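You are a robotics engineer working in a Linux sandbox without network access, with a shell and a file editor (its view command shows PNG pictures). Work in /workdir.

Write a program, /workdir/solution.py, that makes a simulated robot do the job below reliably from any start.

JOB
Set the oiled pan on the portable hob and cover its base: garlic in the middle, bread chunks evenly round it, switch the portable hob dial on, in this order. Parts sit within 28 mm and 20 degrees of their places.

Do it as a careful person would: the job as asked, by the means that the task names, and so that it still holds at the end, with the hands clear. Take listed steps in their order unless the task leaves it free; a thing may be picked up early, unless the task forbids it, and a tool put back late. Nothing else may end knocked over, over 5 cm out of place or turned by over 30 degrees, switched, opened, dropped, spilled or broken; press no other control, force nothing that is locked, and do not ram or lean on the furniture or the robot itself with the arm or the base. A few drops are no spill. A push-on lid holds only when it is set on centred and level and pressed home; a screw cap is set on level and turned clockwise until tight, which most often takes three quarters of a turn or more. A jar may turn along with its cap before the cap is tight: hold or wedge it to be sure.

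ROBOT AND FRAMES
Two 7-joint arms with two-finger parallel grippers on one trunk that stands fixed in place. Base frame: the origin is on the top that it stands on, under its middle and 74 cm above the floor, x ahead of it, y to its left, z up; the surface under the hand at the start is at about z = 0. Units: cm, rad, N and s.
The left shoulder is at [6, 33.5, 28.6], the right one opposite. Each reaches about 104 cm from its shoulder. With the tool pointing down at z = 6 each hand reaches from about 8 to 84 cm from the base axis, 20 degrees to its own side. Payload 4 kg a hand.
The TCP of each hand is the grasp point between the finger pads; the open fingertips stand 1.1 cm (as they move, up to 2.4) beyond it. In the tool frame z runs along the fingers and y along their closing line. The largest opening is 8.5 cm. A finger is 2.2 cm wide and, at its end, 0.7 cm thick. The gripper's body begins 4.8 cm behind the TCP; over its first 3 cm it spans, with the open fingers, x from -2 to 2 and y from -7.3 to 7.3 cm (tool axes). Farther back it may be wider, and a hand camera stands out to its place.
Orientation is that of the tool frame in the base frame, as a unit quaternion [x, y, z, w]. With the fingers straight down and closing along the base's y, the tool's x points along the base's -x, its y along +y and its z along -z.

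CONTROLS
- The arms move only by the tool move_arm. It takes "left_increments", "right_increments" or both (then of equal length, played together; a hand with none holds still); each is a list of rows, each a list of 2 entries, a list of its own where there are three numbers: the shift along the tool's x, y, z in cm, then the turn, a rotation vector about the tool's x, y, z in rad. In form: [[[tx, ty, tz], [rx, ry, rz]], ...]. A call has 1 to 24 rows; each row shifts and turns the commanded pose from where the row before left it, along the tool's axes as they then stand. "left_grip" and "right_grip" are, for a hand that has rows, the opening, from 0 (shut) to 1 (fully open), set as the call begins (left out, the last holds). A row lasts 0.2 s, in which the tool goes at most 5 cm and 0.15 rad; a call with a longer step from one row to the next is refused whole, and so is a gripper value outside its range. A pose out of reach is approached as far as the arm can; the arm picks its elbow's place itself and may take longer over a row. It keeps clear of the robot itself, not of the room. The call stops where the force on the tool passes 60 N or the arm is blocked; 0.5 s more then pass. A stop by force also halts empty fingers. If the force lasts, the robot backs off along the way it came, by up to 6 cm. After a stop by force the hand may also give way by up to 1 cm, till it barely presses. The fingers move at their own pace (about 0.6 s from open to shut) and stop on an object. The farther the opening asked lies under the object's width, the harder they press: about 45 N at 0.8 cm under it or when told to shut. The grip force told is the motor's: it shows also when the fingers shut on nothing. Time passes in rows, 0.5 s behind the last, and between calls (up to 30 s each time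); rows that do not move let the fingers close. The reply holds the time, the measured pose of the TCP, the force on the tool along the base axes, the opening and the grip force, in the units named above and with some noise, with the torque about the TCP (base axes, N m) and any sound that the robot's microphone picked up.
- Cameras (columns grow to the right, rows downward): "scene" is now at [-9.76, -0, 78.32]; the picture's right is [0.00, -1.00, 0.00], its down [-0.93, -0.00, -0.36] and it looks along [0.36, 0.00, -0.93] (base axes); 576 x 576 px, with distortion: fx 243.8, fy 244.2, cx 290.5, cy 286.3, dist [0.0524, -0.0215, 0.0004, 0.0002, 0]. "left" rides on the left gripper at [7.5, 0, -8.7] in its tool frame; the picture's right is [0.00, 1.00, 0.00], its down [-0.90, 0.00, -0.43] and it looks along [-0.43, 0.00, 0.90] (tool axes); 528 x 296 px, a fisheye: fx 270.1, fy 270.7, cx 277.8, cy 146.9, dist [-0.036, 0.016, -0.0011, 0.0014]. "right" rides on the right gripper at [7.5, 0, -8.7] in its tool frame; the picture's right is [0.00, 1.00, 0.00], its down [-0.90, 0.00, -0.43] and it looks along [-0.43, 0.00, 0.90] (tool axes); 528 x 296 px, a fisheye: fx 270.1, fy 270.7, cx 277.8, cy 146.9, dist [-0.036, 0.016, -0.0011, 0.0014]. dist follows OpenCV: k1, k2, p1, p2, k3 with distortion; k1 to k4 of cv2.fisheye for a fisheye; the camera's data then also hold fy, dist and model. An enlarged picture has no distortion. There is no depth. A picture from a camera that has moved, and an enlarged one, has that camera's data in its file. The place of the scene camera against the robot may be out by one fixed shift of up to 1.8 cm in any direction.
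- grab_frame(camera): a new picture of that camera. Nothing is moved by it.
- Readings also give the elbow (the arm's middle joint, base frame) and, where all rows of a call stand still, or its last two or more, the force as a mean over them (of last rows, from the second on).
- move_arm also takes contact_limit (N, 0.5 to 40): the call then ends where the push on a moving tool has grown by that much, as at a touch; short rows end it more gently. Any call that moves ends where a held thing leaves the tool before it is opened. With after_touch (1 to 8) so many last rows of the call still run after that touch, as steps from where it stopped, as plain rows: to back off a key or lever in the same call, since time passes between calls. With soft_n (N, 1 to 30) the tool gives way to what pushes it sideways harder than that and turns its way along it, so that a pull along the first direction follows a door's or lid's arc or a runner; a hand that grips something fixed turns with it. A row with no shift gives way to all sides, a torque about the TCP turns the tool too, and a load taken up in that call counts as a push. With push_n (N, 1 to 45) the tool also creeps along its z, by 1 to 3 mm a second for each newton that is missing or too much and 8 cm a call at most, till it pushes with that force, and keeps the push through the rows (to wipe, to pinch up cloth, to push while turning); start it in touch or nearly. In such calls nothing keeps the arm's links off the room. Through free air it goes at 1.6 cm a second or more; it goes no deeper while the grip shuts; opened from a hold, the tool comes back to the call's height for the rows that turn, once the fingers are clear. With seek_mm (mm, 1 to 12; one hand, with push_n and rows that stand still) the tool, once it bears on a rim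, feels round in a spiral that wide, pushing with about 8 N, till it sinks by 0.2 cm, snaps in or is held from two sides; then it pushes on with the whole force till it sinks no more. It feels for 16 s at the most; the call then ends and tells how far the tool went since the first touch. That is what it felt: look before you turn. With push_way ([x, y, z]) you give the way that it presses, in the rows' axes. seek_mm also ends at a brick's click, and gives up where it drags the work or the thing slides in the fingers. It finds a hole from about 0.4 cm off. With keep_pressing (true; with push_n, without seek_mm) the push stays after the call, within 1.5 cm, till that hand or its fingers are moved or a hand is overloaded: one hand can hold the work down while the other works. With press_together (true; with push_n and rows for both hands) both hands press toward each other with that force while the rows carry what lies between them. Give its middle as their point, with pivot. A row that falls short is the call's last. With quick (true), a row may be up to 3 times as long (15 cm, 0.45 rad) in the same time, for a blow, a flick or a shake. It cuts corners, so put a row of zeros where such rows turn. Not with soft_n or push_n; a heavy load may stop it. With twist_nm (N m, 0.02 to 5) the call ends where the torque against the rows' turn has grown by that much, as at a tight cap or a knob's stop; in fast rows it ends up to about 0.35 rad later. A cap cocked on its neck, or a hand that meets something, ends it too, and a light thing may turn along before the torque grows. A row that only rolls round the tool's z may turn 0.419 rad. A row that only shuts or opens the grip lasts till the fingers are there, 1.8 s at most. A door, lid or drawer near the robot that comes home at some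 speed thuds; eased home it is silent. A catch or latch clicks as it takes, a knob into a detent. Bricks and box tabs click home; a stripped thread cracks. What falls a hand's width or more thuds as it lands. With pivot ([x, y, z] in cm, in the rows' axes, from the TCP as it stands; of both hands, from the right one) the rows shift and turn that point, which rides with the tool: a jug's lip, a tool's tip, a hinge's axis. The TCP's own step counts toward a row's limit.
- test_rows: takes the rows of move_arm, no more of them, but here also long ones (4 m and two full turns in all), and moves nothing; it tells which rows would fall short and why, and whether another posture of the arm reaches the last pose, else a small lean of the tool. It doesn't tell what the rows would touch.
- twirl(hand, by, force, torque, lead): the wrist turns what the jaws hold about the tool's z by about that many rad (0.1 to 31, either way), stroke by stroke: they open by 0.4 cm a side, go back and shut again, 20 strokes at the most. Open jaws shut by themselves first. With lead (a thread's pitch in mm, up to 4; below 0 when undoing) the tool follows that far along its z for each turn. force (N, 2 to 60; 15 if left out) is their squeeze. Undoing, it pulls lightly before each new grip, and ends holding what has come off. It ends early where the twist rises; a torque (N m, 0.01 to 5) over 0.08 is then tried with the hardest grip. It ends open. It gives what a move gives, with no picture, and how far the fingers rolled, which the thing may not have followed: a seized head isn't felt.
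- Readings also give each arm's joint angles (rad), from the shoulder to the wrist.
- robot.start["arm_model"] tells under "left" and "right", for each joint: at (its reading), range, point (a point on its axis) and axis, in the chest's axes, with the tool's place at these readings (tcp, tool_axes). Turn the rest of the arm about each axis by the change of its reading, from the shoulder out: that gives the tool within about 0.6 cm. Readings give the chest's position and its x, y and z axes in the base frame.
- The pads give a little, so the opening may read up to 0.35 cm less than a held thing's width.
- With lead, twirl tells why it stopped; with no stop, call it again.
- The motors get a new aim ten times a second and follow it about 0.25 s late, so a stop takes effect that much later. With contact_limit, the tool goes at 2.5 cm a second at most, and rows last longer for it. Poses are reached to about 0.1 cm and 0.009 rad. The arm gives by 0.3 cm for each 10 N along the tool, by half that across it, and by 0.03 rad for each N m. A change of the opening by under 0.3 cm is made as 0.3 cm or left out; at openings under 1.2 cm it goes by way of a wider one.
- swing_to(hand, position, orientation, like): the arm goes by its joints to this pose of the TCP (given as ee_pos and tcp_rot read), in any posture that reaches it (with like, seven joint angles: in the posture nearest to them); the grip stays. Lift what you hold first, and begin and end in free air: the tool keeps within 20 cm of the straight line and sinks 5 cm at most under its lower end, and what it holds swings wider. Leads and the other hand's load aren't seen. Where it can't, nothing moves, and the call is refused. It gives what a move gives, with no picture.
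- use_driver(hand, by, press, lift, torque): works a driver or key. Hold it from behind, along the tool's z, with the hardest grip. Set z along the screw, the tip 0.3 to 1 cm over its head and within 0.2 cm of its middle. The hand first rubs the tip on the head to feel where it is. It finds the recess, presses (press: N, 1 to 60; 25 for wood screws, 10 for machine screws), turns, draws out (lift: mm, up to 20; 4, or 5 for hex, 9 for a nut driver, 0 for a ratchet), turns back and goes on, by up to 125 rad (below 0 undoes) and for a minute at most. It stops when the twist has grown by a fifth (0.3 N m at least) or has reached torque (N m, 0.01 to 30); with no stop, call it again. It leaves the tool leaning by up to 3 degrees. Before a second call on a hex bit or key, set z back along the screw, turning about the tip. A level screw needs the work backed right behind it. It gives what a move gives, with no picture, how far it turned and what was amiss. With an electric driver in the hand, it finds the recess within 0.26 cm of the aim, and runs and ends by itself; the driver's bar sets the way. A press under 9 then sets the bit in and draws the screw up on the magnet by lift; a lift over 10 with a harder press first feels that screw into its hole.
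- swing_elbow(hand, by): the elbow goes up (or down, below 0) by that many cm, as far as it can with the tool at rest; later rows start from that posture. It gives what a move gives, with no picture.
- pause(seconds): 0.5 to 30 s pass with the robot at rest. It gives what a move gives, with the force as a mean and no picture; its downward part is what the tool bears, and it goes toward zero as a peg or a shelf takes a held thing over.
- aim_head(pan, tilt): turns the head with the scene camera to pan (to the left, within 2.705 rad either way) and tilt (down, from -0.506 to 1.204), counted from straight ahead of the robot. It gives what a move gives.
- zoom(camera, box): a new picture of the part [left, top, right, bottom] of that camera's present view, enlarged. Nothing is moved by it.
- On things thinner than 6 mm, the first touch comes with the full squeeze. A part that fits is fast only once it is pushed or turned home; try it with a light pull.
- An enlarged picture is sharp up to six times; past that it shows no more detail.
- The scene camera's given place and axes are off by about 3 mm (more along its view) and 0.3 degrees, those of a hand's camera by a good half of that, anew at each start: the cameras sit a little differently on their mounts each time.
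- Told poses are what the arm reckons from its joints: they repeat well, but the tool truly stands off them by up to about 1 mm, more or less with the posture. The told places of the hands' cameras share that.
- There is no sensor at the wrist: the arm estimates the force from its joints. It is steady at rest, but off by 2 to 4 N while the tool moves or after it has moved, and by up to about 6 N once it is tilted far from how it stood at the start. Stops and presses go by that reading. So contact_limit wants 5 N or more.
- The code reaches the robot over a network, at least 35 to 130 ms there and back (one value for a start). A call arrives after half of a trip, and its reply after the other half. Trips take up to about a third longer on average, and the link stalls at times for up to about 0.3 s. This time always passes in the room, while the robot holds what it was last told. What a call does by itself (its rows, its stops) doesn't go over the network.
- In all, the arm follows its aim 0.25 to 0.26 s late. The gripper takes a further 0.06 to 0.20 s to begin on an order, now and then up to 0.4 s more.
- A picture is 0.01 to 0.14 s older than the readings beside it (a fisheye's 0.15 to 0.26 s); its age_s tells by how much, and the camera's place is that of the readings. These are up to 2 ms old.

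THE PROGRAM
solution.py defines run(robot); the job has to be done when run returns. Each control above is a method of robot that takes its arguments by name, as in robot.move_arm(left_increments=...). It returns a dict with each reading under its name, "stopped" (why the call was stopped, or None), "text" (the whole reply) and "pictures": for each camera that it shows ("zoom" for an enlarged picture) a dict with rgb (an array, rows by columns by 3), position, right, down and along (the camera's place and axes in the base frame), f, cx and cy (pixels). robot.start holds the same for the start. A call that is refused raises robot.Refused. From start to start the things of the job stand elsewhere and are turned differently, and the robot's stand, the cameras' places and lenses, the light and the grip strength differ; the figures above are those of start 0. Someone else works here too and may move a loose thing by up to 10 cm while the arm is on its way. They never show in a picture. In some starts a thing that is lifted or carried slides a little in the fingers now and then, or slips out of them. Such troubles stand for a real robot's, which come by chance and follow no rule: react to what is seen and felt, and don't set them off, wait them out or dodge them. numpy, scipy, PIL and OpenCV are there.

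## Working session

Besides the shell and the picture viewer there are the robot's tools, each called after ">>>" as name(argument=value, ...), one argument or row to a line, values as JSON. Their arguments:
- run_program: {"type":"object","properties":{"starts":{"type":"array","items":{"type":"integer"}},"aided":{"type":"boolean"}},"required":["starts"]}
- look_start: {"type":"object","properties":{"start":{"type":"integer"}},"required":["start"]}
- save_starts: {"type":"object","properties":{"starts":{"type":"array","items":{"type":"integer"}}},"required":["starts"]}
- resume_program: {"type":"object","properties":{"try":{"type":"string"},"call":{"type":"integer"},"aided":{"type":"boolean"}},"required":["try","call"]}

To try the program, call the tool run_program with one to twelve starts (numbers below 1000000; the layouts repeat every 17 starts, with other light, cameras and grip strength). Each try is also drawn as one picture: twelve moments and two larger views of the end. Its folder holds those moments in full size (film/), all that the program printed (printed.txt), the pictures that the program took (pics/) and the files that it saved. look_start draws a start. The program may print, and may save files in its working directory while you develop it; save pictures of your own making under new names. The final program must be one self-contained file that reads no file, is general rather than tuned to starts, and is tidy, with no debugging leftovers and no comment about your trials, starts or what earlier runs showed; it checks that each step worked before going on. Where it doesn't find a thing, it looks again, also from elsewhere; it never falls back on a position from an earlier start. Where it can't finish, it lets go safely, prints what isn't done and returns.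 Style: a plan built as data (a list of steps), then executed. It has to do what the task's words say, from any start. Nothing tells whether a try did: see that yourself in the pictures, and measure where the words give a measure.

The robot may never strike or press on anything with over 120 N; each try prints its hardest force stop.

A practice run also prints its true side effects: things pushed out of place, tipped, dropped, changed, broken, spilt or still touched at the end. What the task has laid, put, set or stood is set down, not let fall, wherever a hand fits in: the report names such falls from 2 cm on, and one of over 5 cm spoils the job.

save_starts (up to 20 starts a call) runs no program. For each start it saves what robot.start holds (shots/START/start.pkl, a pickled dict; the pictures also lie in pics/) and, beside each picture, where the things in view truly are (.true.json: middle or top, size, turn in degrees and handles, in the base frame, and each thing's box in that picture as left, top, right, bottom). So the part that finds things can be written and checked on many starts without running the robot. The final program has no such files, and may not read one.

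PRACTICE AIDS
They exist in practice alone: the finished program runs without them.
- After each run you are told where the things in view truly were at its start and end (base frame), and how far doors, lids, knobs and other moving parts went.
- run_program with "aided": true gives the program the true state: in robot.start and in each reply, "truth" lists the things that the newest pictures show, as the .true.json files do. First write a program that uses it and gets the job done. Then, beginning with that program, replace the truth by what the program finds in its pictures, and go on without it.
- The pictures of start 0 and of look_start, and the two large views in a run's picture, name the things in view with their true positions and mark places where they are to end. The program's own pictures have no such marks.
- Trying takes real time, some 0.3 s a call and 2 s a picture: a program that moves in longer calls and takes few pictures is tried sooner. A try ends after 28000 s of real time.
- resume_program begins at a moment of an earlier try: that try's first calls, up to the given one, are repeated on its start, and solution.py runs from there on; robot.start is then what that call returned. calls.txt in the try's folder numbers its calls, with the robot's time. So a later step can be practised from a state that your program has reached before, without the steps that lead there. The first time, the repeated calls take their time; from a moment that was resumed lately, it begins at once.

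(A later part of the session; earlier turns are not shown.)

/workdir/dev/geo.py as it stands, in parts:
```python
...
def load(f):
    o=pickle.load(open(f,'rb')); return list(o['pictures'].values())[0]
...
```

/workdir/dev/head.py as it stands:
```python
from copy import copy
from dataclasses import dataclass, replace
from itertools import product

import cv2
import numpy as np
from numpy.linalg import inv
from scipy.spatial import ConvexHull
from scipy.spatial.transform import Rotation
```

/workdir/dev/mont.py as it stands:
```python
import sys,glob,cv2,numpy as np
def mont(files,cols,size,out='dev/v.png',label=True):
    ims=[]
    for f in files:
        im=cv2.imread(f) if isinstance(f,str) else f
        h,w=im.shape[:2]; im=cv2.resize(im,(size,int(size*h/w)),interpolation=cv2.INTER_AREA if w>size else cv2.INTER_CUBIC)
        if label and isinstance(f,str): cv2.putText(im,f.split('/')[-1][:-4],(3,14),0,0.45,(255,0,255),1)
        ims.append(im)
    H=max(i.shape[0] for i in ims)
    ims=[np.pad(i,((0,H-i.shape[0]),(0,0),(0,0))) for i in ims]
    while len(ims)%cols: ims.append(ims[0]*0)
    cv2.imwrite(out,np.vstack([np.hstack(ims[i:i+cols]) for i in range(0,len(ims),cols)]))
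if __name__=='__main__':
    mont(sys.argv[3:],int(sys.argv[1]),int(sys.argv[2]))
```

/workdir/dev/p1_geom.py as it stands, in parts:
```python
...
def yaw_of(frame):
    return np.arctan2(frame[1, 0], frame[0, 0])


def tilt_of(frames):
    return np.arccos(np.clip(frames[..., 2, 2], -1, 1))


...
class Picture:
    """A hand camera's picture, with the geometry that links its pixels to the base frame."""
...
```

```bash
cd /workdir; cat dev/p7_room.py; cut -c1-200 dev/p3_shapes.py | head -45
```

```text
# ------------------------------------------------------------------ the room, and ways to move things in it

APPROACH, LIFT = 8.0, 5.0
FINGER_GAPS = {0.7: 0.0, 0.35: 0.8}
RELEASE_GAP = 0.15
SURFACE_TRUST = 0.15
PAN_BALLS = np.array([(*(radius * heading(turn))[:2], z, size) for turn in turns(24)
                      for radius, z, size in ((OIL_RADIUS, 0.4, 0.4), (RIM_RADIUS, RIM_HEIGHT, 0.1))]
                     + [(*point, HANDLE_RADIUS) for point in np.linspace(*HANDLE, 7)])


@dataclass(eq=False)
class Part:
    kind: Kind
    frame: np.ndarray


@dataclass(eq=False)
class Move:
    """How a part is gripped (the tool's pose in its frame, the width, the fingers' gap) and where it is put."""
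    part: Part
    grip: np.ndarray
    width: float
    gap: float
    goal: np.ndarray
    cost: float


def pan_solid(frame):
    back = inv(frame)

    def distance(points):
        local = carry(back, points)
        section = np.stack([length(local[..., :2]), local[..., 2]], -1)
        wall = off_segment(section, (OIL_RADIUS + 0.2, PAN_FLOOR), (RIM_RADIUS - 0.15, RIM_HEIGHT)) - 0.15
        base = beyond(section - (OIL_RADIUS, PAN_FLOOR - SURFACE_TRUST))
        return np.min([wall, base, off_segment(local, *HANDLE) - HANDLE_RADIUS], axis=0)
    return distance


class Room:
    """Where things stand, as far as they have been seen."""

    def __init__(self, arms):
        self.arms, self.parts = arms, []
        self.hob = self.pan = self.board = self.leaflet = None

    def solids(self, arm, without=None):
        """All that this arm must keep off."""
        found = [lambda points: points[..., 2] + SURFACE_TRUST, column(np.zeros(3), 6, 90)]
        found += [column(other.foot, 6, other.shoulder[2] + 6) for other in self.arms]
        found += [other.solid() for other in self.arms if other is not arm]
        if self.hob is not None:
            found += [block(self.hob, *HOB_CORNERS), column(self.dial, DIAL_RADIUS, self.dial[2])]
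        if self.board is not None:
            found.append(block(self.board, (-BOARD_HALF, -BOARD_HALF, -BOARD_TOP), (BOARD_HALF, BOARD_HALF, -SURFACE_TRUST)))
        if self.leaflet is not None:
            found.append(block(self.leaflet, (-0.2, -LEAFLET_HALF - 2.5, -3), (8, LEAFLET_HALF + 2.5, LEAFLET_LENGTH)))
        if self.pan is not None:
            bare = max(self.pan[1, 3], self.arms[0].shoulder[1]) + RIM_RADIUS + 4
            found.append(lambda points: bare - points[..., 1])
            found += [pan_solid(self.pan)] if without is not self.pan else []
        return found + [part.kind.solid(part.frame) for part in self.parts if part is not without]

    @property
    def dial(self):
        return carry(self.hob, DIAL[None])[0]

    def in_pan(self, point):
        return self.pan is not None and length(point[:2] - self.pan[:2, 3]) < RIM_RADIUS

    def levels_at(self, point, margin=1.0, pan=True):
        """The heights of the surfaces on which something at this point may stand."""
        if pan and self.in_pan(point):
            return [self.pan[2, 3] + PAN_FLOOR]
        tops = [(self.hob, *HOB_CORNERS)]
        tops += [(self.board, (-BOARD_HALF, -BOARD_HALF), (BOARD_HALF, BOARD_HALF))] if self.board is not None else []
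        offs = [block(frame, (*low[:2], -99), (*high[:2], 99))(point[None])[0] for frame, low, high in tops]
        return [top[0][2, 3] for top, off in zip(tops, offs) if off < margin] + ([0.0] if min(offs) > -margin else [])

    def could_hold(self, point):
        """Whether a part could lie here: not far above a surface, and not on the dial or in the leaflet's print."""
        in_print = self.leaflet is not None and block(self.leaflet, (-0.5, -LEAFLET_HALF - 2, -9), (40, LEAFLET_HALF + 2, 40))(point[None])[0] < 0
        in_robot = min(length((point - foot)[:2]) for foot in (np.zeros(3), *(arm.foot for arm in self.arms))) < 6
        return (not in_print and not in_robot and length(point - self.dial) > 2.5
                and any(0 < point[2] - level < 4.5 for level in self.levels_at(point, 2.5)))

    def places_under(self, picture, pixel, height):
        """The points at a height above some surface that a pixel may show."""
        levels = {0.0, BOARD_TOP, HOB_TOP} | ({self.pan[2, 3] + PAN_FLOOR} if self.pan is not None else set())
        points = [picture.ground(pixel, level + height) for level in sorted(levels)]
        return [point for point, level in zip(points, sorted(levels)) if level in self.levels_at(point) and self.could_hold(point)]

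    def covers(self, point):
        """What can hide a part at this point from above."""
        (x0, y0, _), (x1, y1, _) = HOB_CORNERS
        top = carry(self.hob, lattice(np.linspace(x0, x1, 9), np.linspace(y0, y1, 9)).reshape(-1, 3))
        return [top] if point[2] < HOB_TOP else []

    def free_spot(self, arm, part):
        """A level place with room round it, where the arm is at ease."""
        points = lattice(np.arange(20, 56, 1.5), np.arange(-45, 0, 1.5)).reshape(-1, 3)
        levels = [self.levels_at(point, 4.0) for point in points]
        points = np.array([point + level[0] * UP for point, level in zip(points, levels) if level in ([0.0], [BOARD_TOP])])
        balls = np.array([(*(radius * heading(turn))[:2], 2.5, 0) for turn in turns(12) for radius in (0, 3, 6, 9, 12)])
        gaps = np.array([clearance(self.solids(arm, part), carry_balls(pose(points), ball[None])) for ball in balls])
        crowding = (np.maximum(1 - gaps, 0).T / (2 + length(balls[:, :2])) ** 2).sum(1)
        return points[np.argmin(100 * crowding + 0.2 * abs(length(points - arm.shoulder * [1, 1, 0]) - 36))]

    def next_view(self, arm, part, distance, pictures):
        """A tool pose near the present one from which a part is in plain sight, and from another side than before."""
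        point, solids = part.frame[:3, 3], self.solids(arm, part)
        tools = np.array([arm.aimed_at(point, distance, yaw, pitch)
                          for yaw in turns(18) for pitch in (0.25, -0.05, -0.35, -0.65, 0.55, 0.8)])
        ways = ((tools @ arm.mount)[:, :3, 3] - point) / distance
        lines = np.pad(point + ways[:, None] * np.arange(2.5, 20, 1.0)[:, None], [(0, 0), (0, 0), (0, 1)])
        costs = (2 * np.maximum(2.0 - clearance(solids, lines), 0) + np.arccos(np.minimum(ways[:, 2], 1))
                 + 0.15 * np.abs(arm.angles(tools) - arm.angles(arm.pose)).sum(1))
        for picture in pictures:
            costs += 6 * np.maximum(0.55 - length(ways - (picture.eye - point) / distance), 0)
        usable = arm.reaches(tools[:, None]) & (clearance(solids, carry_balls(tools, hand_balls(arm.opening))) > 2)
        if not usable.any():
            raise Trouble(f"the camera cannot get near a {part.kind.name}")
        return tools[usable][costs[usable].argmin()]

    def access(self, arm, part, tools, widths, gap, least=0.05):
        """How cramped the hand is at each tool pose and on its ways to and from it; infinite where it cannot be."""
        solids, balls = self.solids(arm, part), hand_balls(widths, gap)
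        ways = np.stack([backed(tools, APPROACH), backed(tools, 4), backed(tools, 2), tools,
                         raised(tools, 2), raised(tools, LIFT)], 1)
        room = np.where(arm.reaches(ways), 1.0, -1.0)
        for way in (3, 2, 4, 1, 5, 0):
            able = room > least
            room[able] = np.minimum(room[able], clearance(solids, carry_balls(ways[able, way], balls[able])))
        return np.where(room > least, 6 * np.maximum(0.65 - room, 0) ** 2 + np.maximum(0.65 - room, 0), np.inf)

    def best_move(self, arm, part, rests, spots, limit):
        """The least awkward move under a cost limit, or None. Each grip puts the part at its rest on one of the spots."""
        kind = part.kind
        picks, puts = part.frame @ kind.grips, rests @ kind.grips
        slants = np.pi - np.array([tilt_of(picks), tilt_of(puts)])
        costs = kind.costs + 1.2 * (slants ** 2).sum(0) + lean_cost(rests)
        order = np.array([i for i in np.argsort(costs) if costs[i] < limit and slants[:, i].max() < 1.35], int)
        best = None
        for batch, (gap, dearer) in product(np.array_split(order, len(order) // 300 + 1), FINGER_GAPS.items()):
            batch = batch[costs[batch] + dearer < limit]
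            picked = costs[batch] + dearer + self.access(arm, part, picks[batch], kind.widths[batch], gap)
            for spot in spots:
                batch, picked = batch[picked < limit], picked[picked < limit] + 0.1
                total = picked + self.access(arm, part, spot @ puts[batch], kind.widths[batch], RELEASE_GAP)
                if len(total) and total.min() < limit:
                    i, limit = batch[total.argmin()], total.min()
                    best = Move(part, kind.grips[i], kind.widths[i], gap, spot @ rests[i], limit)
        return best

    def move_to(self, arm, part, goal, limit=6.0):
        move = self.best_move(arm, part, np.tile(np.eye(4), (len(part.kind.grips), 1, 1)), [goal], limit)
        return move and replace(move, goal=goal)

    def easiest(self, arm, parts, goal):
        """The part that goes to a goal most easily, else the one that is easiest to lift."""
        best = None
        for part in parts:
            best = self.move_to(arm, part, goal, *([best.cost] if best else [])) or best
        return best.part if best else min(parts, key=lambda part: tilt_of(part.frame))

    def spots_before(self, arm, part, goal):
        """Frames on a free spot, first those from which the wrist need hardly turn to take the part on to its goal."""
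        spot = self.free_spot(arm, part)
        swings = [np.arctan2(*(point - arm.shoulder)[1::-1]) for point in (spot, goal[:3, 3])]
        return upright(spot, yaw_of(goal) + swings[0] - swings[1] + np.radians([0, 45, -45, 90, -90, 135, -135, 180]))

    def move_aside(self, arm, part, goal):
        """A move to a free spot that leaves the part as near upright as one grip can."""
        rests = most_upright(part.kind, part.kind.grips, part.kind.widths)
        return self.best_move(arm, part, rests, self.spots_before(arm, part, goal), 30)

    def pan_move(self, arm, goal):
        """A grip on the pan's rim, and a level path that takes the pan to its goal."""
        solids, hand = self.solids(arm, self.pan), hand_balls(0.4, 1.3)
        height, turn = max(goal[2, 3], self.pan[2, 3]) + 2.6, wrapped(yaw_of(goal) - yaw_of(self.pan))
        options = product(turns(24)[2:-1], (0, np.pi), (turn, turn - np.sign(turn) * 2 * np.pi), (1, 0.4, 2.5))
        for side, flip, way, timing in sorted(options, key=lambda o: abs(abs(wrapped(o[0])) - 0.7) + 0.6 * abs(o[2]) + 0.1 * (o[3] != 1)):
            grip = (spin(2, side) @ pose((RIM_RADIUS - 0.1, 0, RIM_HEIGHT)) @ spin(1, WALL_LEAN)
                    @ downward((0, 0, -0.8), np.pi / 2 + flip))
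            shares = eased(int(max(apart(self.pan, goal)[0] / 1.6, abs(way) / 0.06)) + 4)
            places = self.pan[:3, 3] + np.outer(shares, goal[:3, 3] - self.pan[:3, 3])
            places[:, 2] = height
            spun = np.interp(shares, [0, 1 / (1 + timing), 1], [0, timing / (1 + timing), 1])
            level = upright(places, yaw_of(self.pan) + way * spun)
            lifted = raised(self.pan, height - self.pan[2, 3])
            tools = np.array([backed(self.pan @ grip, APPROACH), self.pan @ grip, lifted @ grip, *(level @ grip),
                              goal @ grip, backed(goal @ grip, APPROACH)])
            if (arm.reaches(tools) and clearance(solids, carry_balls(tools, hand)).min() > 0.4
                    and clearance(solids, carry_balls(level, PAN_BALLS)).min() > 0.4):
                return grip, line(self.pan, lifted, 1.2), list(level)
        raise Trouble("no grip on the pan's rim can take it to the hob")


def lean_cost(rests):
    """The drawback of letting go of a part that leans: from far enough over it may not right itself."""
    return 3 * tilt_of(rests) + 2 * ramp(tilt_of(rests), 0.3, 0.7)


def most_upright(kind, grips, widths):
    """For each grip, the part's pose on the plane z = 0 that leans least while the hand stays off that plane."""
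    axes = np.cross(grips[:, :3, 2], -UP) + [1e-6, 0, 0]
    rests, open_ = np.tile(spin(0, np.pi), (len(grips), 1, 1)), np.arange(len(grips))
    for lean in np.radians(np.arange(0, 120, 8)):
        frames = pose(np.zeros((len(open_), 3)), Rotation.from_rotvec(lean * axes[open_] / length(axes[open_])[:, None]).as_matrix())
        frames = raised(frames, -(frames[:, 2, :3] @ kind.corners.T).min(1))
        rows, balls = (frames @ grips[open_])[:, 2], hand_balls(widths[open_], RELEASE_GAP)
        heights = (balls[..., :3] @ rows[:, :3, None])[..., 0] + rows[:, 3:] - 1.25 * balls[..., 3]
        fits = heights.min(1) > 0.1
        rests[open_[fits]], open_ = frames[fits], open_[~fits]
        if not len(open_):
            break
    return rests

# A bread chunk in its own frame: the corners of its hull, and the rims of its crust and of its cut underside.
CHUNK_HULL = np.array([
    [-2.34, 0.62, -1.5], [2.11, -1.42, -1.49], [1.29, -1.9, -1.48], [-1.82, -1, -1.44], [1.28, 1.39, -1.38],
    [2.33, -1, -1.24], [2.23, -1.46, -1.21], [-0.06, 1.74, -1.18], [-2.29, -0.7, -0.87], [-1.47, -1.74, -0.86],
    [0.93, 1.77, -0.53], [-2.19, 0.48, -0.5], [-0.06, -1.9, 0.04], [1.79, 0.98, 0.15], [-1.76, -1.25, 0.33],
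    [2.35, -0.9, 0.71], [0.79, -1.53, 0.77], [1.56, 0.58, 0.92], [-0.88, 1.72, 1.02], [1.83, -0.74, 1.15],
    [-1.14, -1.08, 1.17], [-0.51, -1.31, 1.19], [-0.37, 1.61, 1.22], [-0.89, 1.69, 1.5]])
CHUNK_CRUST = np.array([
    [-1.07, 1.62, 1.14], [-0.15, 1.62, 0.89], [1.58, 0.99, 0.54], [1.77, 0.09, 0.8], [2.15, -0.78, 0.59],
    [1.16, -1.11, 0.89], [0.17, -1.28, 1.16], [-0.08, -1.04, 1.21], [-0.87, -0.81, 1.33]])
CHUNK_CUT = np.array([
    [-2.23, 0.68, -1.5], [-0.57, -0.99, -1.5], [0.18, -1.3, -1.5], [0.31, -0.6, -1.5], [0.02, 0.43, -1.5],
    [-0.57, 1.15, -1.5]])

# The garlic clove as oval sections (x, y, z, half width, half height) from root to tip, and its flat underside.
CLOVE_SECTIONS = np.array([
    [-1.65, 0.27, 0.02, 0.36, 0.23], [-1.46, 0.21, -0.14, 0.66, 0.62], [-0.86, 0.07, -0.16, 0.99, 1.01],
    [-0.01, 0.01, -0.13, 1.13, 1], [0.63, 0.05, -0.14, 0.98, 0.93], [1.3, 0.19, -0.12, 0.53, 0.47],
    [1.7, 0.31, -0.12, 0.09, 0.05]])
CLOVE_FLAT = -0.85

# How bread looks. Each row is a unit that weighs the eight traits of a pixel, adds a bias and, where the sum is
# positive, votes for crumb, crust and cut face.
BREAD_NET = np.array([
    [6.2, 10.83, 0.37, -7.35, 1.17, -1.46, -0.99, -1.09, -4.99, -0.09, 1.65, -2.02],
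    [6.41, 4.97, -1.12, -5.92, -1.91, -2.49, 4.5, 0.28, -0.71, 0.71, -1.44, 0.79],
    [-20.05, -1.41, -2.81, -3.17, -2.46, -2.16, -2.2, -0.83, 1.78, -1.96, 0.08, -2.63],
    [7.97, -1.53, -0.04, 18.67, -2.53, 0.76, -6.08, -2.7, -2.11, -1.7, -1.52, -0.68],
    [0.79, -6.13, 1.24, 7.29, -4.95, 3.13, 1.29, -0.24, 4.54, 0.76, -1.28, -1.06],
    [-2.11, 0.92, -0.1, -2.94, 7.8, 2.46, -10.12, 0.64, 0.87, 0.16, -2.01, 0.99],
    [-6.67, 14.26, 3.67, 0.28, 5.99, 0.26, -8.25, 0.93, -4.18, -1.98, 2.06, -1.54],
    [-5.5, 9.36, 0.2, -16.64, -1.26, -1.59, 3.52, 0.27, 1.17, -0.05, -2.36, -1.07],
    [0.16, 8.26, 2.67, -8.01, 5.78, 0.87, -1.94, -0.8, -0.87, -0.21, 1.83, 0.94],
    [-16.23, -17, -0.26, 7.52, -2.85, 1.09, -0.45, -2.88, 3.72, -1.22, 1.75, -3.46],
    [-0.27, 4.98, -1.74, -4.35, -3.95, -0.03, 6.19, -16.34, -0.44, -1.9, -2.32, -0.64],
    [10, -3.9, 0.94, -3.63, -2.94, 0.79, -6.71, 1.95, 1.69, 0.05, -0.93, 1.29],
    [-2.21, -7.63, -3.76, 5.31, 9.32, 1.45, 0.72, 2.38, -1.57, 1.47, 2, -0.29],
    [-1.05, 6.98, 0.96, -3.27, 9.32, 0.86, 8.73, -9.4, -2.08, -2.65, 1.22, 0.57],
    [5.8, 1.3, -0.84, 13.89, -9.5, 0.98, -1.25, 2.03, -0.14, -1.23, -0.7, -2.34],
    [-5.14, 11.88, 3.37, -9.59, 16.31, 0.99, 0.27, 1.7, 0.19, 2.05, 1.64, 1.34]])
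```

```bash
cd /workdir; cat dev/p8_job.py; cat dev/log.py; cat dev/lib.py
```

```text
# ------------------------------------------------------------------ the job

OVERVIEW, CLOSE_UP = 44, 25
PAN_LOOKOUTS = [(44, 38), (24, 38)], [(52, 22), (32, 22), (32, 48)]
HOB_LOOKOUTS = [(40, -8), (22, -8)], [(32, 12), (32, -28), (50, -8)]
FOOD_LOOKOUTS = ([(22, -12), (22, -38), (42, -38), (42, -12)],
                 [(32, -25), (50, -25), (32, -54), (14, -52), (14, -20), (14, 6), (50, 8)])
TOUCH = 6.0


def placed(frame, goal, far=1.3, turn=np.radians(11)):
    return np.less(apart(frame, goal), (far, turn)).all()


class Cook:
    """The steps of the job. Each looks first, does what is still to do, and raises Trouble if that fails."""

    def __init__(self, robot):
        self.left, self.right = Arm(robot, "left"), Arm(robot, "right")
        self.room = Room([self.left, self.right])
        self.kinds = {kind.name: kind for kind in (Clove(), Chunk())}
        self.white, self.load, self.surveyed, self.phantoms = {}, None, False, []

    # ---- getting about

    def travel(self, arm, goal):
        if placed(arm.pose, goal, 0.15, 0.02):
            return
        balls = hand_balls(arm.opening)
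        if self.load:
            balls = np.vstack([balls, [*inv(self.load.grip)[:3, 3], self.load.part.kind.radius]])
        arm.follow(arm.route(goal, self.room.solids(arm, self.load and self.load.part), balls))
        arm.lift_elbow()

    def tour(self, arm, spots, level=0.0):
        """Take the arm's open hand over each spot in turn."""
        if arm.opening < FULL_OPENING - 0.3:
            arm.grip(FULL_OPENING)
        for x, y in spots:
            goal = arm.aimed_at(np.array([x, y, level]), OVERVIEW)
            if arm.reaches([goal]) and clearance(self.room.solids(arm), carry_balls(goal, hand_balls(FULL_OPENING))) > 1:
                self.travel(arm, goal)
                yield arm

    def park(self, arm):
        self.travel(arm, arm.aimed_at(np.array([26, np.sign(arm.foot[1]) * 38, 0]), OVERVIEW))

    def get_ready(self):
        for arm, y in ((self.left, 38), (self.right, -38)):
            arm.slide(raised(arm.pose, max(38 - arm.pose[2, 3], 1)))
            arm.swing(arm.aimed_at(np.array([36, y, 0]), OVERVIEW + 3))

    # ---- the hob and its dial

    def find_hob(self):
        """Find the hob. Two views of its dial from opposite sides also tell how the camera sits on its mount."""
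        arm, views = self.right, []
        for spots in HOB_LOOKOUTS:
            views += [arm.look_wide() for _ in self.tour(arm, spots)]
            self.room.hob = find_hob(views)
            if self.room.hob is not None:
                break
        else:
            raise Trouble("the hob is not to be seen")
        swing = np.arctan2(*(self.room.dial - arm.shoulder)[1::-1])
        (first, one), (second, other) = [(self.look_at_dial(swing + side * np.pi / 2), arm.pose) for side in (-1, 1)]
        shift = np.linalg.lstsq((other - one)[:2, :3], (first - second)[:2, 3], rcond=0.1)[0]
        if length(shift) < 0.8:
            arm.lens_shift += shift

    def look_at_dial(self, yaw):
        self.travel(self.right, self.right.aimed_at(self.room.dial, CLOSE_UP, yaw))
        dial = find_dial(self.right.look_closely(self.room.dial, 4.2), self.room.dial)
        if dial is None:
            raise Trouble("the dial's pointer is not to be seen")
        return dial

    def switch_on(self):
        arm, room, opening = self.right, self.room, 2 * DIAL_RADIUS + 1.4
        for attempt in range(4):
            dial = self.look_at_dial(yaw_of(room.hob) + 0.5 * attempt)
            turn = wrapped(yaw_of(room.hob) + DIAL_ON - yaw_of(dial))
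            if abs(turn) < 0.1:
                return
            tools = downward(dial[:3, 3] + (fingertip(2 * DIAL_RADIUS) - 1.4) * UP,
                             np.add.outer(turns(24), np.linspace(0, turn, 10)))
            gaps = clearance(room.solids(arm), carry_balls(raised(tools, 1.5), hand_balls(opening + 3))).min(1)
            path = tools[np.argmax(np.where(arm.reaches(tools) & arm.reaches(raised(tools, APPROACH)), gaps, -9))]
            arm.grip(opening)
            self.travel(arm, raised(path[0], LIFT))
            arm.slide(path[0], contact_limit=2 * TOUCH)
            arm.grip(2 * DIAL_RADIUS - 0.5)
            arm.follow(line(arm.pose, path[-1], turn_step=0.08), slack=np.inf, twist_nm=0.6)
            arm.grip(opening)
            arm.slide(raised(arm.pose, LIFT))
        raise Trouble("the dial does not stay at ON")

    # ---- the pan

    def measure_pan(self, arm, near):
        """Look at the pan from either side of a point, on the table and on the hob."""
        views = [arm.look_wide() for _ in self.tour(arm, [near[:2] + (side, 0) for side in (10, -10)], near[2])]
        pan = find_pan(views, self.white[arm], near, 4) if views else None
        if pan is None:
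            raise Trouble("the pan is not where it was expected")
        self.room.pan = pan

    def find_pan(self):
        self.park(self.right)
        arm, views = self.left, []
        for spots in PAN_LOOKOUTS:
            views += [arm.look_wide() for _ in self.tour(arm, spots)]
            self.white.setdefault(arm, table_tone(views))
            oil, oily = find_oil(views, self.white[arm], np.array([35, 28, 0]), 34)
            if oily > 0.3:
                near = oil[:3, 3] * [1, 1, 0]
                if HOB_TOP in self.room.levels_at(near, -4, pan=False):
                    near = find_oil(views, self.white[arm], near + HOB_TOP * UP, 6)[0][:3, 3] - PAN_FLOOR * UP
                self.room.pan = None
                return self.measure_pan(arm, near)
        raise Trouble("the pan is not to be seen")

    def set_pan(self):
        arm, room = self.left, self.room
        goal = room.hob @ spin(2, HANDLE_HEADING)
        self.find_pan()
        if not placed(room.pan, goal):
            self.carry_pan(goal)
        self.park(arm)
        self.measure_pan(self.right, goal[:3, 3])
        if not placed(room.pan, goal, 1.6):
            raise Trouble("the pan is not square on the ring")

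    def carry_pan(self, goal):
        arm, room = self.left, self.room
        grip, lift, level = room.pan_move(arm, goal)
        arm.grip(3.0)
        self.travel(arm, backed(room.pan @ grip, APPROACH))
        oil, oily = find_oil([arm.look()], self.white[arm], room.pan[:3, 3], 3)
        if oily < 0.12 or length((oil - room.pan)[:2, 3]) > 0.9:
            raise Trouble("the pan has been moved")
        arm.slide(room.pan @ grip, contact_limit=2 * TOUCH)
        arm.grip(0)
        if arm.opening < 0.12:
            raise Trouble("the fingers missed the pan's rim")
        try:
            arm.follow([frame @ grip for frame in lift + level], slack=1.2)
        finally:
            self.lower_pan(grip)

    def lower_pan(self, grip):
        """Set the pan down on what is under it, and take the fingers off its rim."""
        arm = self.left
        pan = arm.pose @ inv(grip)
        drop = pan[2, 3] - max(self.room.levels_at(pan[:3, 3], OIL_RADIUS, pan=False))
        if arm.opening > 0.12:
            arm.slide(raised(arm.pose, -drop - 0.1), 0.4, slack=np.inf, contact_limit=8)
        self.room.pan = raised(pan, -drop)
        arm.grip(3.0)
        arm.slide(backed(arm.pose, APPROACH))

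    # ---- finding the garlic and the bread

    def survey(self):
        """Find the board, the leaflet and all parts, from further places if some are missing."""
        arm, room, views, tiles = self.right, self.room, [], []
        for spots in FOOD_LOOKOUTS:
            over_pan = [room.pan[:2, 3] + (side, 0) for side in (-5, 5)] if any(
                room.in_pan(part.frame[:3, 3]) for part in room.parts) and not views else []
            for _ in self.tour(arm, over_pan + spots):
                views.append(arm.look_wide())
                tiles.append(arm.look_sharp())
            self.white.setdefault(arm, table_tone(views))
            room.board = find_board(views, self.white[arm])
            if room.leaflet is None:
                room.hob = next(hob for hob in (find_hob(views), room.hob) if hob is not None)
                room.leaflet = find_leaflet([view for view in views if view.eye[0] > 35])
            wanted = {kind: sum(place[0] == name for place in PLACES) for name, kind in self.kinds.items()}
            room.parts = [part for kind, count in wanted.items() for part in self.parts_in(tiles, kind)[:count]]
            if len(room.parts) == len(PLACES):
                break
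        self.surveyed = True

    def sights(self, kind, pictures, near):
        return [Sight(kind, picture, self.white[self.right], near, self.room.covers(near))
                for picture in pictures if picture.shows(near, picture.focal[0] * 1.5 / length(near - picture.eye))]

    def parts_in(self, tiles, kind):
        """The parts of a kind that some pictures show, the most convincing first."""
        room, found = self.room, []
        for tile in tiles:
            pixel = (tile.eye[2] - 2) / tile.focal[0]
            for at in kind.likely_pixels(tile.rgb, self.white[self.right], pixel):
                for near in room.places_under(tile, at, kind.stand):
                    if any(length(near - frame[:3, 3]) < 1.5 for frame, _ in found) or not tile.shows(near, 1.5 / pixel):
                        continue
                    sights = sorted(self.sights(kind, tiles, near), key=lambda sight: length(sight.picture.eye - near))[:3]
                    frame = fit_part(kind, sights, near, room.levels_at(near))
                    if room.could_hold(frame[:3, 3]) and all(length(frame[:3, 3] - point) > 2 for point in self.phantoms):
                        found.append((frame, quality(sights, frame) + 0.03 * len(sights)))
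        parts = []
        for frame, merit in sorted(found, key=lambda pair: -pair[1]):
            if merit > 0.8 * kind.convincing and all(length((frame - part.frame)[:3, 3]) > kind.radius for part in parts):
                parts.append(Part(kind, frame))
        return parts

    def examine(self, part):
        """Fit a part's pose to close views of it; one that leans gets more views."""
        arm, room, kind = self.right, self.room, part.kind
        near, pictures = part.frame[:3, 3], []
        for count in (2, 4):
            while len(pictures) < count:
                self.travel(arm, room.next_view(arm, part, CLOSE_UP, pictures))
                pictures.append(arm.look_closely(near, 5.2))
            sights = self.sights(kind, pictures, near)
            frame = fit_part(kind, sights, near, room.levels_at(near))
            if quality(sights, frame) > kind.convincing and tilt_of(frame) < 0.1:
                break
        if quality(sights, frame) < kind.convincing:
            raise Trouble(f"a {kind.name} is not where it was seen")
        part.frame = frame

    def glance(self, part):
        """Whether one look from where the hand is shows a part about where it is thought to be; corrects its pose."""
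        near = part.frame[:3, 3]
        sights = self.sights(part.kind, [self.right.look_closely(near, 4.6)], near)
        if not sights:
            return False
        frame = refit_part(sights, part.frame, [0.2, 0.2, 0, 0, 0, 0.12])
        if quality(sights, frame) < part.kind.convincing or not placed(frame, part.frame, 0.7, 0.25):
            return False
        part.frame = frame
        return True

    # ---- moving them

    def pick(self, move):
        arm, part = self.right, move.part
        arm.grip(move.width + 2 * move.gap)
        self.travel(arm, backed(part.frame @ move.grip, APPROACH))
        if not self.glance(part):
            raise Trouble(f"a {part.kind.name} has been moved")
        tool = part.frame @ move.grip
        arm.slide(backed(tool, 3.5))
        arm.slide(tool, slack=0.35, contact_limit=TOUCH)
        for squeeze in (0.33, 0.66, 1.0):
            arm.grip(move.width - squeeze)
            if arm.squeeze > 2:
                break
        if arm.squeeze < 0.8:
            raise Trouble(f"the fingers found no {part.kind.name}")
        self.load = move
        arm.slide(raised(arm.pose, LIFT), 1.5)

    def look_in_hand(self):
        """Correct the grip by a look at the part between the fingers."""
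        arm, move = self.right, self.load
        frame = arm.pose @ inv(move.grip)
        pads = hand_balls(arm.opening)[:2 * len(FINGER), :3].reshape(2, -1, 3)
        picture = arm.look_closely(frame[:3, 3], 4.2)
        sights = [Sight(move.part.kind, picture, self.white[arm], frame[:3, 3], carry(arm.pose, pads))]
        frame = refit_part(sights, frame, [0.3] * 3 + [0.2] * 3)
        if arm.squeeze < 0.3 or quality(sights, frame) < 0.7 * move.part.kind.convincing:
            raise Trouble(f"the {move.part.kind.name} has slipped")
        move.grip = inv(frame) @ arm.pose

    def put(self):
        arm, move = self.right, self.load
        self.travel(arm, raised(move.goal @ move.grip, LIFT))
        self.look_in_hand()
        tool = raised(move.goal @ move.grip, 0.1)
        if not np.isfinite(self.room.access(arm, move.part, tool[None], np.array([move.width]), 0.0, -0.25))[0]:
            raise Trouble(f"the {move.part.kind.name} has shifted too far in the fingers")
        arm.slide(raised(tool, 3.0))
        arm.slide(tool, 1.0, slack=0.5, contact_limit=TOUCH)
        self.release()

    def release(self):
        arm, move = self.right, self.load
        arm.grip(max(move.width + 2 * RELEASE_GAP, arm.opening + 0.5))
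        move.part.frame, self.load = arm.pose @ inv(move.grip), None
        arm.follow(line(arm.pose, backed(arm.pose, 3), 1.2) + line(backed(arm.pose, 3), backed(arm.pose, APPROACH)))

    def goal_of(self, place):
        name, frame = place
        return raised(self.room.pan @ spin(2, -HANDLE_HEADING) @ frame, PAN_FLOOR + self.kinds[name].stand)

    def part_at(self, place):
        return next((part for part in self.room.parts
                     if part.kind.name == place[0] and placed(part.frame, self.goal_of(place))), None)

    def lay(self, place):
        """Bring a part to a place in the pan: at once if one grip suits both ends, else by way of a free spot."""
        arm, room, goal = self.right, self.room, self.goal_of(place)
        if not self.surveyed:
            self.survey()
        for _ in range(6):
            if self.part_at(place):
                return
            settled = [self.part_at(other) for other in PLACES]
            spare = [part for part in room.parts if part not in settled]
            in_the_way = [part for part in spare if length((part.frame - goal)[:2, 3]) < 5.5]
            choice = in_the_way or [part for part in spare if part.kind.name == place[0]]
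            if not choice:
                raise Trouble(f"no {place[0]} is to be seen")
            part = room.easiest(arm, choice, goal)
            self.examine(part)
            if self.part_at(place):
                return
            move = (part.kind.name == place[0] and room.move_to(arm, part, goal)) or room.move_aside(arm, part, goal)
            if not move:
                raise Trouble(f"the fingers cannot get at a {part.kind.name}")
            self.pick(move)
            self.put()
            if move.goal is not goal or not self.glance(part):
                self.examine(part)
        raise Trouble(f"the {place[0]} does not stay in its place")

    def check_base(self):
        """Look at the pan and all that is in it afresh, and put right what has shifted."""
        self.measure_pan(self.right, self.room.pan[:3, 3])
        if not placed(self.room.pan, self.room.hob @ spin(2, HANDLE_HEADING), 2.0, np.radians(15)):
            self.set_pan()
        self.survey()
        for place in PLACES:
            self.lay(place)

    # ---- after trouble, and at the end

    def let_go(self):
        """Set down what the right hand holds, and draw both hands back."""
        if self.load and self.right.squeeze > 0.3:
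            self.set_aside()
        self.load, self.surveyed = None, False
        for arm in (self.left, self.right):
            if arm.pose[2, 3] < 18:
                arm.grip(arm.opening + 0.5)
                arm.slide(backed(arm.pose, 5), slack=np.inf)
                arm.slide(raised(arm.pose, max(24 - arm.pose[2, 3], 1)), slack=np.inf)

    def set_aside(self):
        arm, move = self.right, self.load
        rest = most_upright(move.part.kind, move.grip[None], np.array([move.width]))[0]
        goals = self.room.spots_before(arm, move.part, self.room.pan) @ rest
        costs = self.room.access(arm, move.part, goals @ move.grip, np.full(len(goals), move.width), RELEASE_GAP)
        tool = goals[np.argmin(costs)] @ move.grip
        self.travel(arm, raised(tool, LIFT))
        arm.slide(raised(tool, 0.1), slack=np.inf, contact_limit=TOUCH)
        self.release()

    def withdraw(self):
        for arm in (self.right, self.left):
            self.park(arm)


PLACES = [("garlic clove", spin(2, GARLIC_HEADING))] + [
    ("bread chunk", upright(BREAD_RING * heading(turn), turn)) for turn in np.radians([0, 90, 180, 270, 45, 135, 225, 315])]

PLAN = [
    ("raise the hands", Cook.get_ready),
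    ("find the hob", Cook.find_hob),
    ("find the garlic and the bread", Cook.survey),
    ("set the pan on the hob", Cook.set_pan),
    *[(f"lay a {place[0]} in place {number}", Cook.lay, place) for number, place in enumerate(PLACES)],
    ("check the pan's base", Cook.check_base),
    ("switch the hob on", Cook.switch_on),
    ("draw the hands back", Cook.withdraw),
]
ATTEMPTS = 5


def run(robot):
    cook = Cook(robot)

    def succeeds(title, action, *details):
        try:
            action(cook, *details)
        except (Trouble, robot.Refused) as trouble:
            print(f"{title}: {trouble}")
            return False
        return True

    for number, step in enumerate(PLAN):
        for _ in range(ATTEMPTS):
            if succeeds(*step):
                break
            succeeds("let go", Cook.let_go)
        else:
            succeeds(*PLAN[-1])
            print("Not done:", "; ".join(title for title, *_ in PLAN[number:]))
            return
    print("Done: the pan is on the hob with its base covered, and the hob is on.")


# ---- development logging
import pickle as _pk, time as _tm, traceback as _tb
_run=run; _N=[0]; _S={}
def _say(*a): print(f"[{_S.get('t',0):.0f}]",*a)
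def _f(F): return f"{F[:3,3].round(2).tolist()} y{np.degrees(yaw_of(F)):.0f} t{np.degrees(tilt_of(F)):.0f}"
def _true(name,P):
    T=[t for t in _S.get('truth',[]) if t['name']==name]
    if not T: return ''
    t=min(T,key=lambda t:length(P-t['centre'])); return f" TRUE {t['centre']} y{t.get('yaw')} t{t.get('tilt')}"
class _Spy:
    def __init__(s,r): s.r=r; s.start=r.start; s.Refused=r.Refused
    def __getattr__(s,n):
        def call(**k):
            o=getattr(s.r,n)(**k); _S['t']=o.get('time',_S.get('t',0)); _S['n']=_S.get('n',0)+1
            if o.get('truth'): _S['truth']=o['truth']
            if o.get('stopped'): _say('STOP',n,o['stopped'])
            if n in('zoom','grab_frame'):
                _N[0]+=1; p=dict(list(o['pictures'].values())[0]); c=_S.get('cook'); a=getattr(c,k['camera'])
                p['rgb']=cv2.imencode('.png',p['rgb'])[1] if _S.get('keep',1) else None
                p.update(truth=o.get('truth'),who=[f.name for f in _tb.extract_stack()][-6:-1],tool=a.pose,opening=a.opening,shift=a.lens_shift.copy(),white=c.white.get(a),t=_S['t'],
                         held=c.load and (c.load.part.kind.name,c.load.grip),hob=c.room.hob,pan=c.room.pan)
                _pk.dump(p,open(f'p{_N[0]:03d}.pkl','wb'))
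            if n in('swing_elbow','swing_to'): _say(n,np.round(o[k['hand']+'_joint angles'],2).tolist())
            return o
        return call
def _wrap(cls,name,after):
    f=getattr(cls,name)
    def g(self,*a,**k):
        t=_tm.process_time(); r=f(self,*a,**k); m=after(self,r,*a); d=_tm.process_time()-t
        if m: _say(name,m,f'({d:.0f}s)' if d>4 else '')
        return r
    setattr(cls,name,g)
_q0=quality
def quality(s,f): _S['q']=q=_q0(s,f); return q
_i0=Cook.__init__
def _init(s,r): _i0(s,r); _S['cook']=s
Cook.__init__=_init
_wrap(Cook,'examine',lambda c,r,p:f"{_f(p.frame)} q{_S['q']:.2f}"+_true(p.kind.name,p.frame[:3,3]))
_wrap(Cook,'glance',lambda c,r,p:f"{r} {_f(p.frame)} q{_S['q']:.2f} p{_N[0]}"+_true(p.kind.name,p.frame[:3,3]))
_wrap(Cook,'pick',lambda c,r,m:f"cost {m.cost:.1f} w{m.width:.2f} gap {m.gap} slant {np.degrees(np.pi-tilt_of(c.right.pose)):.0f} -> open {c.right.opening} F {c.right.squeeze} goal {_f(m.goal)} call {_S['n']}")
_l0=Cook.look_in_hand
def _lih(c):
    g=c.load.grip
    try: _l0(c)
    finally:
        F=c.right.pose@inv(c.load.grip); d=inv(c.load.grip)[:3,3]-inv(g)[:3,3]
        _say('in hand',d.round(2).tolist(),f"turn {np.degrees(apart(g,c.load.grip)[1]):.0f} q{_S['q']:.2f} F{c.right.squeeze} p{_N[0]}",_f(F)+_true(c.load.part.kind.name,F[:3,3]))
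Cook.look_in_hand=_lih
_wrap(Cook,'measure_pan',lambda c,r,*a:_f(c.room.pan)+_true('oiled pan',c.room.pan[:3,3]))
_wrap(Cook,'look_at_dial',lambda c,r,*a:_f(r)+f" shift {c.right.lens_shift.round(2)}"+_true('portable hob dial',r[:3,3]))
_wrap(Cook,'lower_pan',lambda c,r,*a:_f(c.room.pan))
_s0=Cook.survey
def _sv(c):
    t=_tm.process_time(); _s0(c); r=c.room
    _say('survey',f'({_tm.process_time()-t:.0f}s) shift',c.right.lens_shift.round(2),'hob',_f(r.hob),'board',r.board is not None and _f(r.board),'leaflet',r.leaflet is not None and _f(r.leaflet),f"call {_S['n']}")
    print('   ',' | '.join(p.kind.name[0]+str(p.frame[:3,3].round(1).tolist())+f"y{np.degrees(yaw_of(p.frame)):.0f}"+(f" t{np.degrees(tilt_of(p.frame)):.0f}" if tilt_of(p.frame)>.05 else '') for p in r.parts))
Cook.survey=_sv
PLAN=[(s[0],getattr(Cook,s[1].__name__) if s[1].__name__ in('survey',) else s[1],*s[2:]) for s in PLAN]
def run(robot): _run(_Spy(robot))
import pickle,glob,sys,os
exec(open('/workdir/dev/head.py').read()); exec(open('/workdir/dev/p1_geom.py').read())
sys.path.insert(0,'/workdir/dev')
from mont import mont
RUN={int(d.split('start')[1]):d for d in glob.glob('/workdir/runs/01[12]_start*')}
def pic(f):
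    o=pickle.load(open(f,'rb'))
    return Picture(list(o['pictures'].values())[0] if 'pictures' in o else o)
def truth(s): return pickle.load(open(RUN[s]+'/truth.pkl','rb'))
def show(ims,cols,size,out='/workdir/dev/v.png'):
    mont([np.ascontiguousarray(i[...,::-1]) if i.ndim==3 else np.dstack([i]*3) for i in ims],cols,size,out)
def logs(rgb):
    L=np.log(rgb.astype(np.float32)+8); return np.dstack([L[...,0]-L[...,1],L[...,1]-L[...,2],L[...,1]])
_W={}
def white(s,side='right'):
    if (s,side) not in _W:
        g=np.stack(np.meshgrid(np.arange(12,48,.5),np.arange(-45,45,.5),[0.]),-1)[:,:,0]; v=[]
        for f in glob.glob(RUN[s]+f'/s_{side}*.pkl'):
            p=pic(f); x=logs(p.sample(p.rgb,g)).reshape(-1,3); v.append(x[x[:,2]>np.percentile(x[:,2],75)])
        _W[s,side]=np.median(np.vstack(v),0)
    return _W[s,side]
def tpose(t): return upright(t['centre'],np.radians(t['yaw']))
def zooms(name,ok=lambda t:True):
    for s in range(17):
        T=truth(s)
        for i,t in enumerate(T):
            fs=sorted(glob.glob(RUN[s]+f'/z_{i}_*.pkl'))
            if t['name']==name and fs and ok(t): yield s,i,t,fs
def hob_of(s): return np.array([t for t in truth(s) if t['name']=='portable hob dial'][0]['centre'])*[1,1,0]+[15,6.5,0]
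```

```bash
cd /workdir; cat runs/013_start1/printed.txt; ls runs/013_start1 runs/013_start1/pics | head -40; cat > dev/lib2.py <<'EOF'
import pickle,glob,sys,os
src=''.join(open(f'/workdir/dev/{n}.py').read() for n in 'head p0_sizes p3_shapes p1_geom p2_arm p4_fit p5_scene p6_parts p7_room p8_job'.split())
exec(src)
sys.path.insert(0,'/workdir/dev')
from mont import mont
def show(ims,cols,size,out='/workdir/dev/v.png'):
    mont([np.ascontiguousarray(i[...,::-1]) if i.ndim==3 else np.dstack([i]*3) for i in ims],cols,size,out)
def lp(f):
    d=pickle.load(open(f,'rb'))
    if d['rgb'].ndim<3: d['rgb']=cv2.imdecode(d['rgb'],1)
    p=Picture(d); p.d=d
    if 'shift' in d: p.eye=p.eye+d['tool'][:3,:3]@d['shift']
    return p
def P(run,n): return lp(glob.glob(f'/workdir/runs/{run}*')[0]+f'/p{n:03d}.pkl')
def fr(F): return f"{F[:3,3].round(2).tolist()} y{np.degrees(yaw_of(F)):.0f} t{np.degrees(tilt_of(F)):.0f}"
EOF
rm -f dev/v.png; python - <<'EOF'
exec(open('/workdir/dev/lib2.py').read())
ims=[]
for f in sorted(glob.glob('runs/013_start1/p*.pkl'))[:4]:
    p=lp(f); print(f,p.d['who'],p.rgb.shape,p.d['hob'] is not None and fr(p.d['hob'])); ims.append(p.rgb)
print([t for t in p.d['truth'] if 'hob' in t['name']])
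show(ims,2,450)
EOF
```

```text
[11] swing_to [-0.29, -0.33, 0.0, 1.96, -0.08, 1.28, 0.31]
[19] swing_to [-0.29, -0.33, -0.0, 1.96, -0.07, 1.28, 0.3]
[24] swing_elbow [0.16, 0.09, -0.77, 1.72, 0.28, 1.21, -1.0]
[30] swing_elbow [1.31, 0.8, -0.19, 0.97, 0.38, 1.45, -1.9]
find the hob: the dial's pointer is not to be seen
find the hob: the dial's pointer is not to be seen
find the hob: the dial's pointer is not to be seen
find the hob: the dial's pointer is not to be seen
find the hob: the dial's pointer is not to be seen
Not done: find the hob; find the garlic and the bread; set the pan on the hob; lay a garlic clove in place 0; lay a bread chunk in place 1; lay a bread chunk in place 2; lay a bread chunk in place 3; lay a bread chunk in place 4; lay a bread chunk in place 5; lay a bread chunk in place 6; lay a bread chunk in place 7; lay a bread chunk in place 8; check the pan's base; switch the hob on; draw the hands back
runs/013_start1:
calls.txt
film
film.png
p001.pkl
p002.pkl
p003.pkl
p004.pkl
p005.pkl
p006.pkl
p007.pkl
p008.pkl
p009.pkl
p010.pkl
pics
printed.txt
solution.py

runs/013_start1/pics:
000_left.json
000_left.png
000_right.json
000_right.png
000_scene.json
000_scene.png
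009_right.json
009_right.png
013_zoom.json
013_zoom.png
016_right.json
016_right.png
018_zoom.json
018_zoom.png
021_right.json
021_right.png
023_zoom.json
023_zoom.png
026_right.json
026_right.png
028_zoom.json
runs/013_start1/p001.pkl ['run', 'succeeds', 'find_hob', 'look_wide', 'look'] (296, 528, 3) False
runs/013_start1/p002.pkl ['find_hob', 'g', 'look_at_dial', 'look_closely', 'zoom'] (528, 528, 3) [39.0, 8.6, 5.2] y-76 t0
runs/013_start1/p003.pkl ['run', 'succeeds', 'find_hob', 'look_wide', 'look'] (296, 528, 3) [39.0, 8.6, 5.2] y-76 t0
runs/013_start1/p004.pkl ['find_hob', 'g', 'look_at_dial', 'look_closely', 'zoom'] (528, 528, 3) [39.0, 8.8, 5.2] y120 t0
[{'name': 'portable hob dial', 'centre': [23.8, 1.9, 6.3], 'handles': [[23.8, 1.9, 6.4]], 'moves': 'turns', 'axis': [0.0, 0.0, -1.0], 'pivot': [23.8, 1.9, 5.3], 'now': 0.0, 'shut_open': [0.0, 90.0]}]
```

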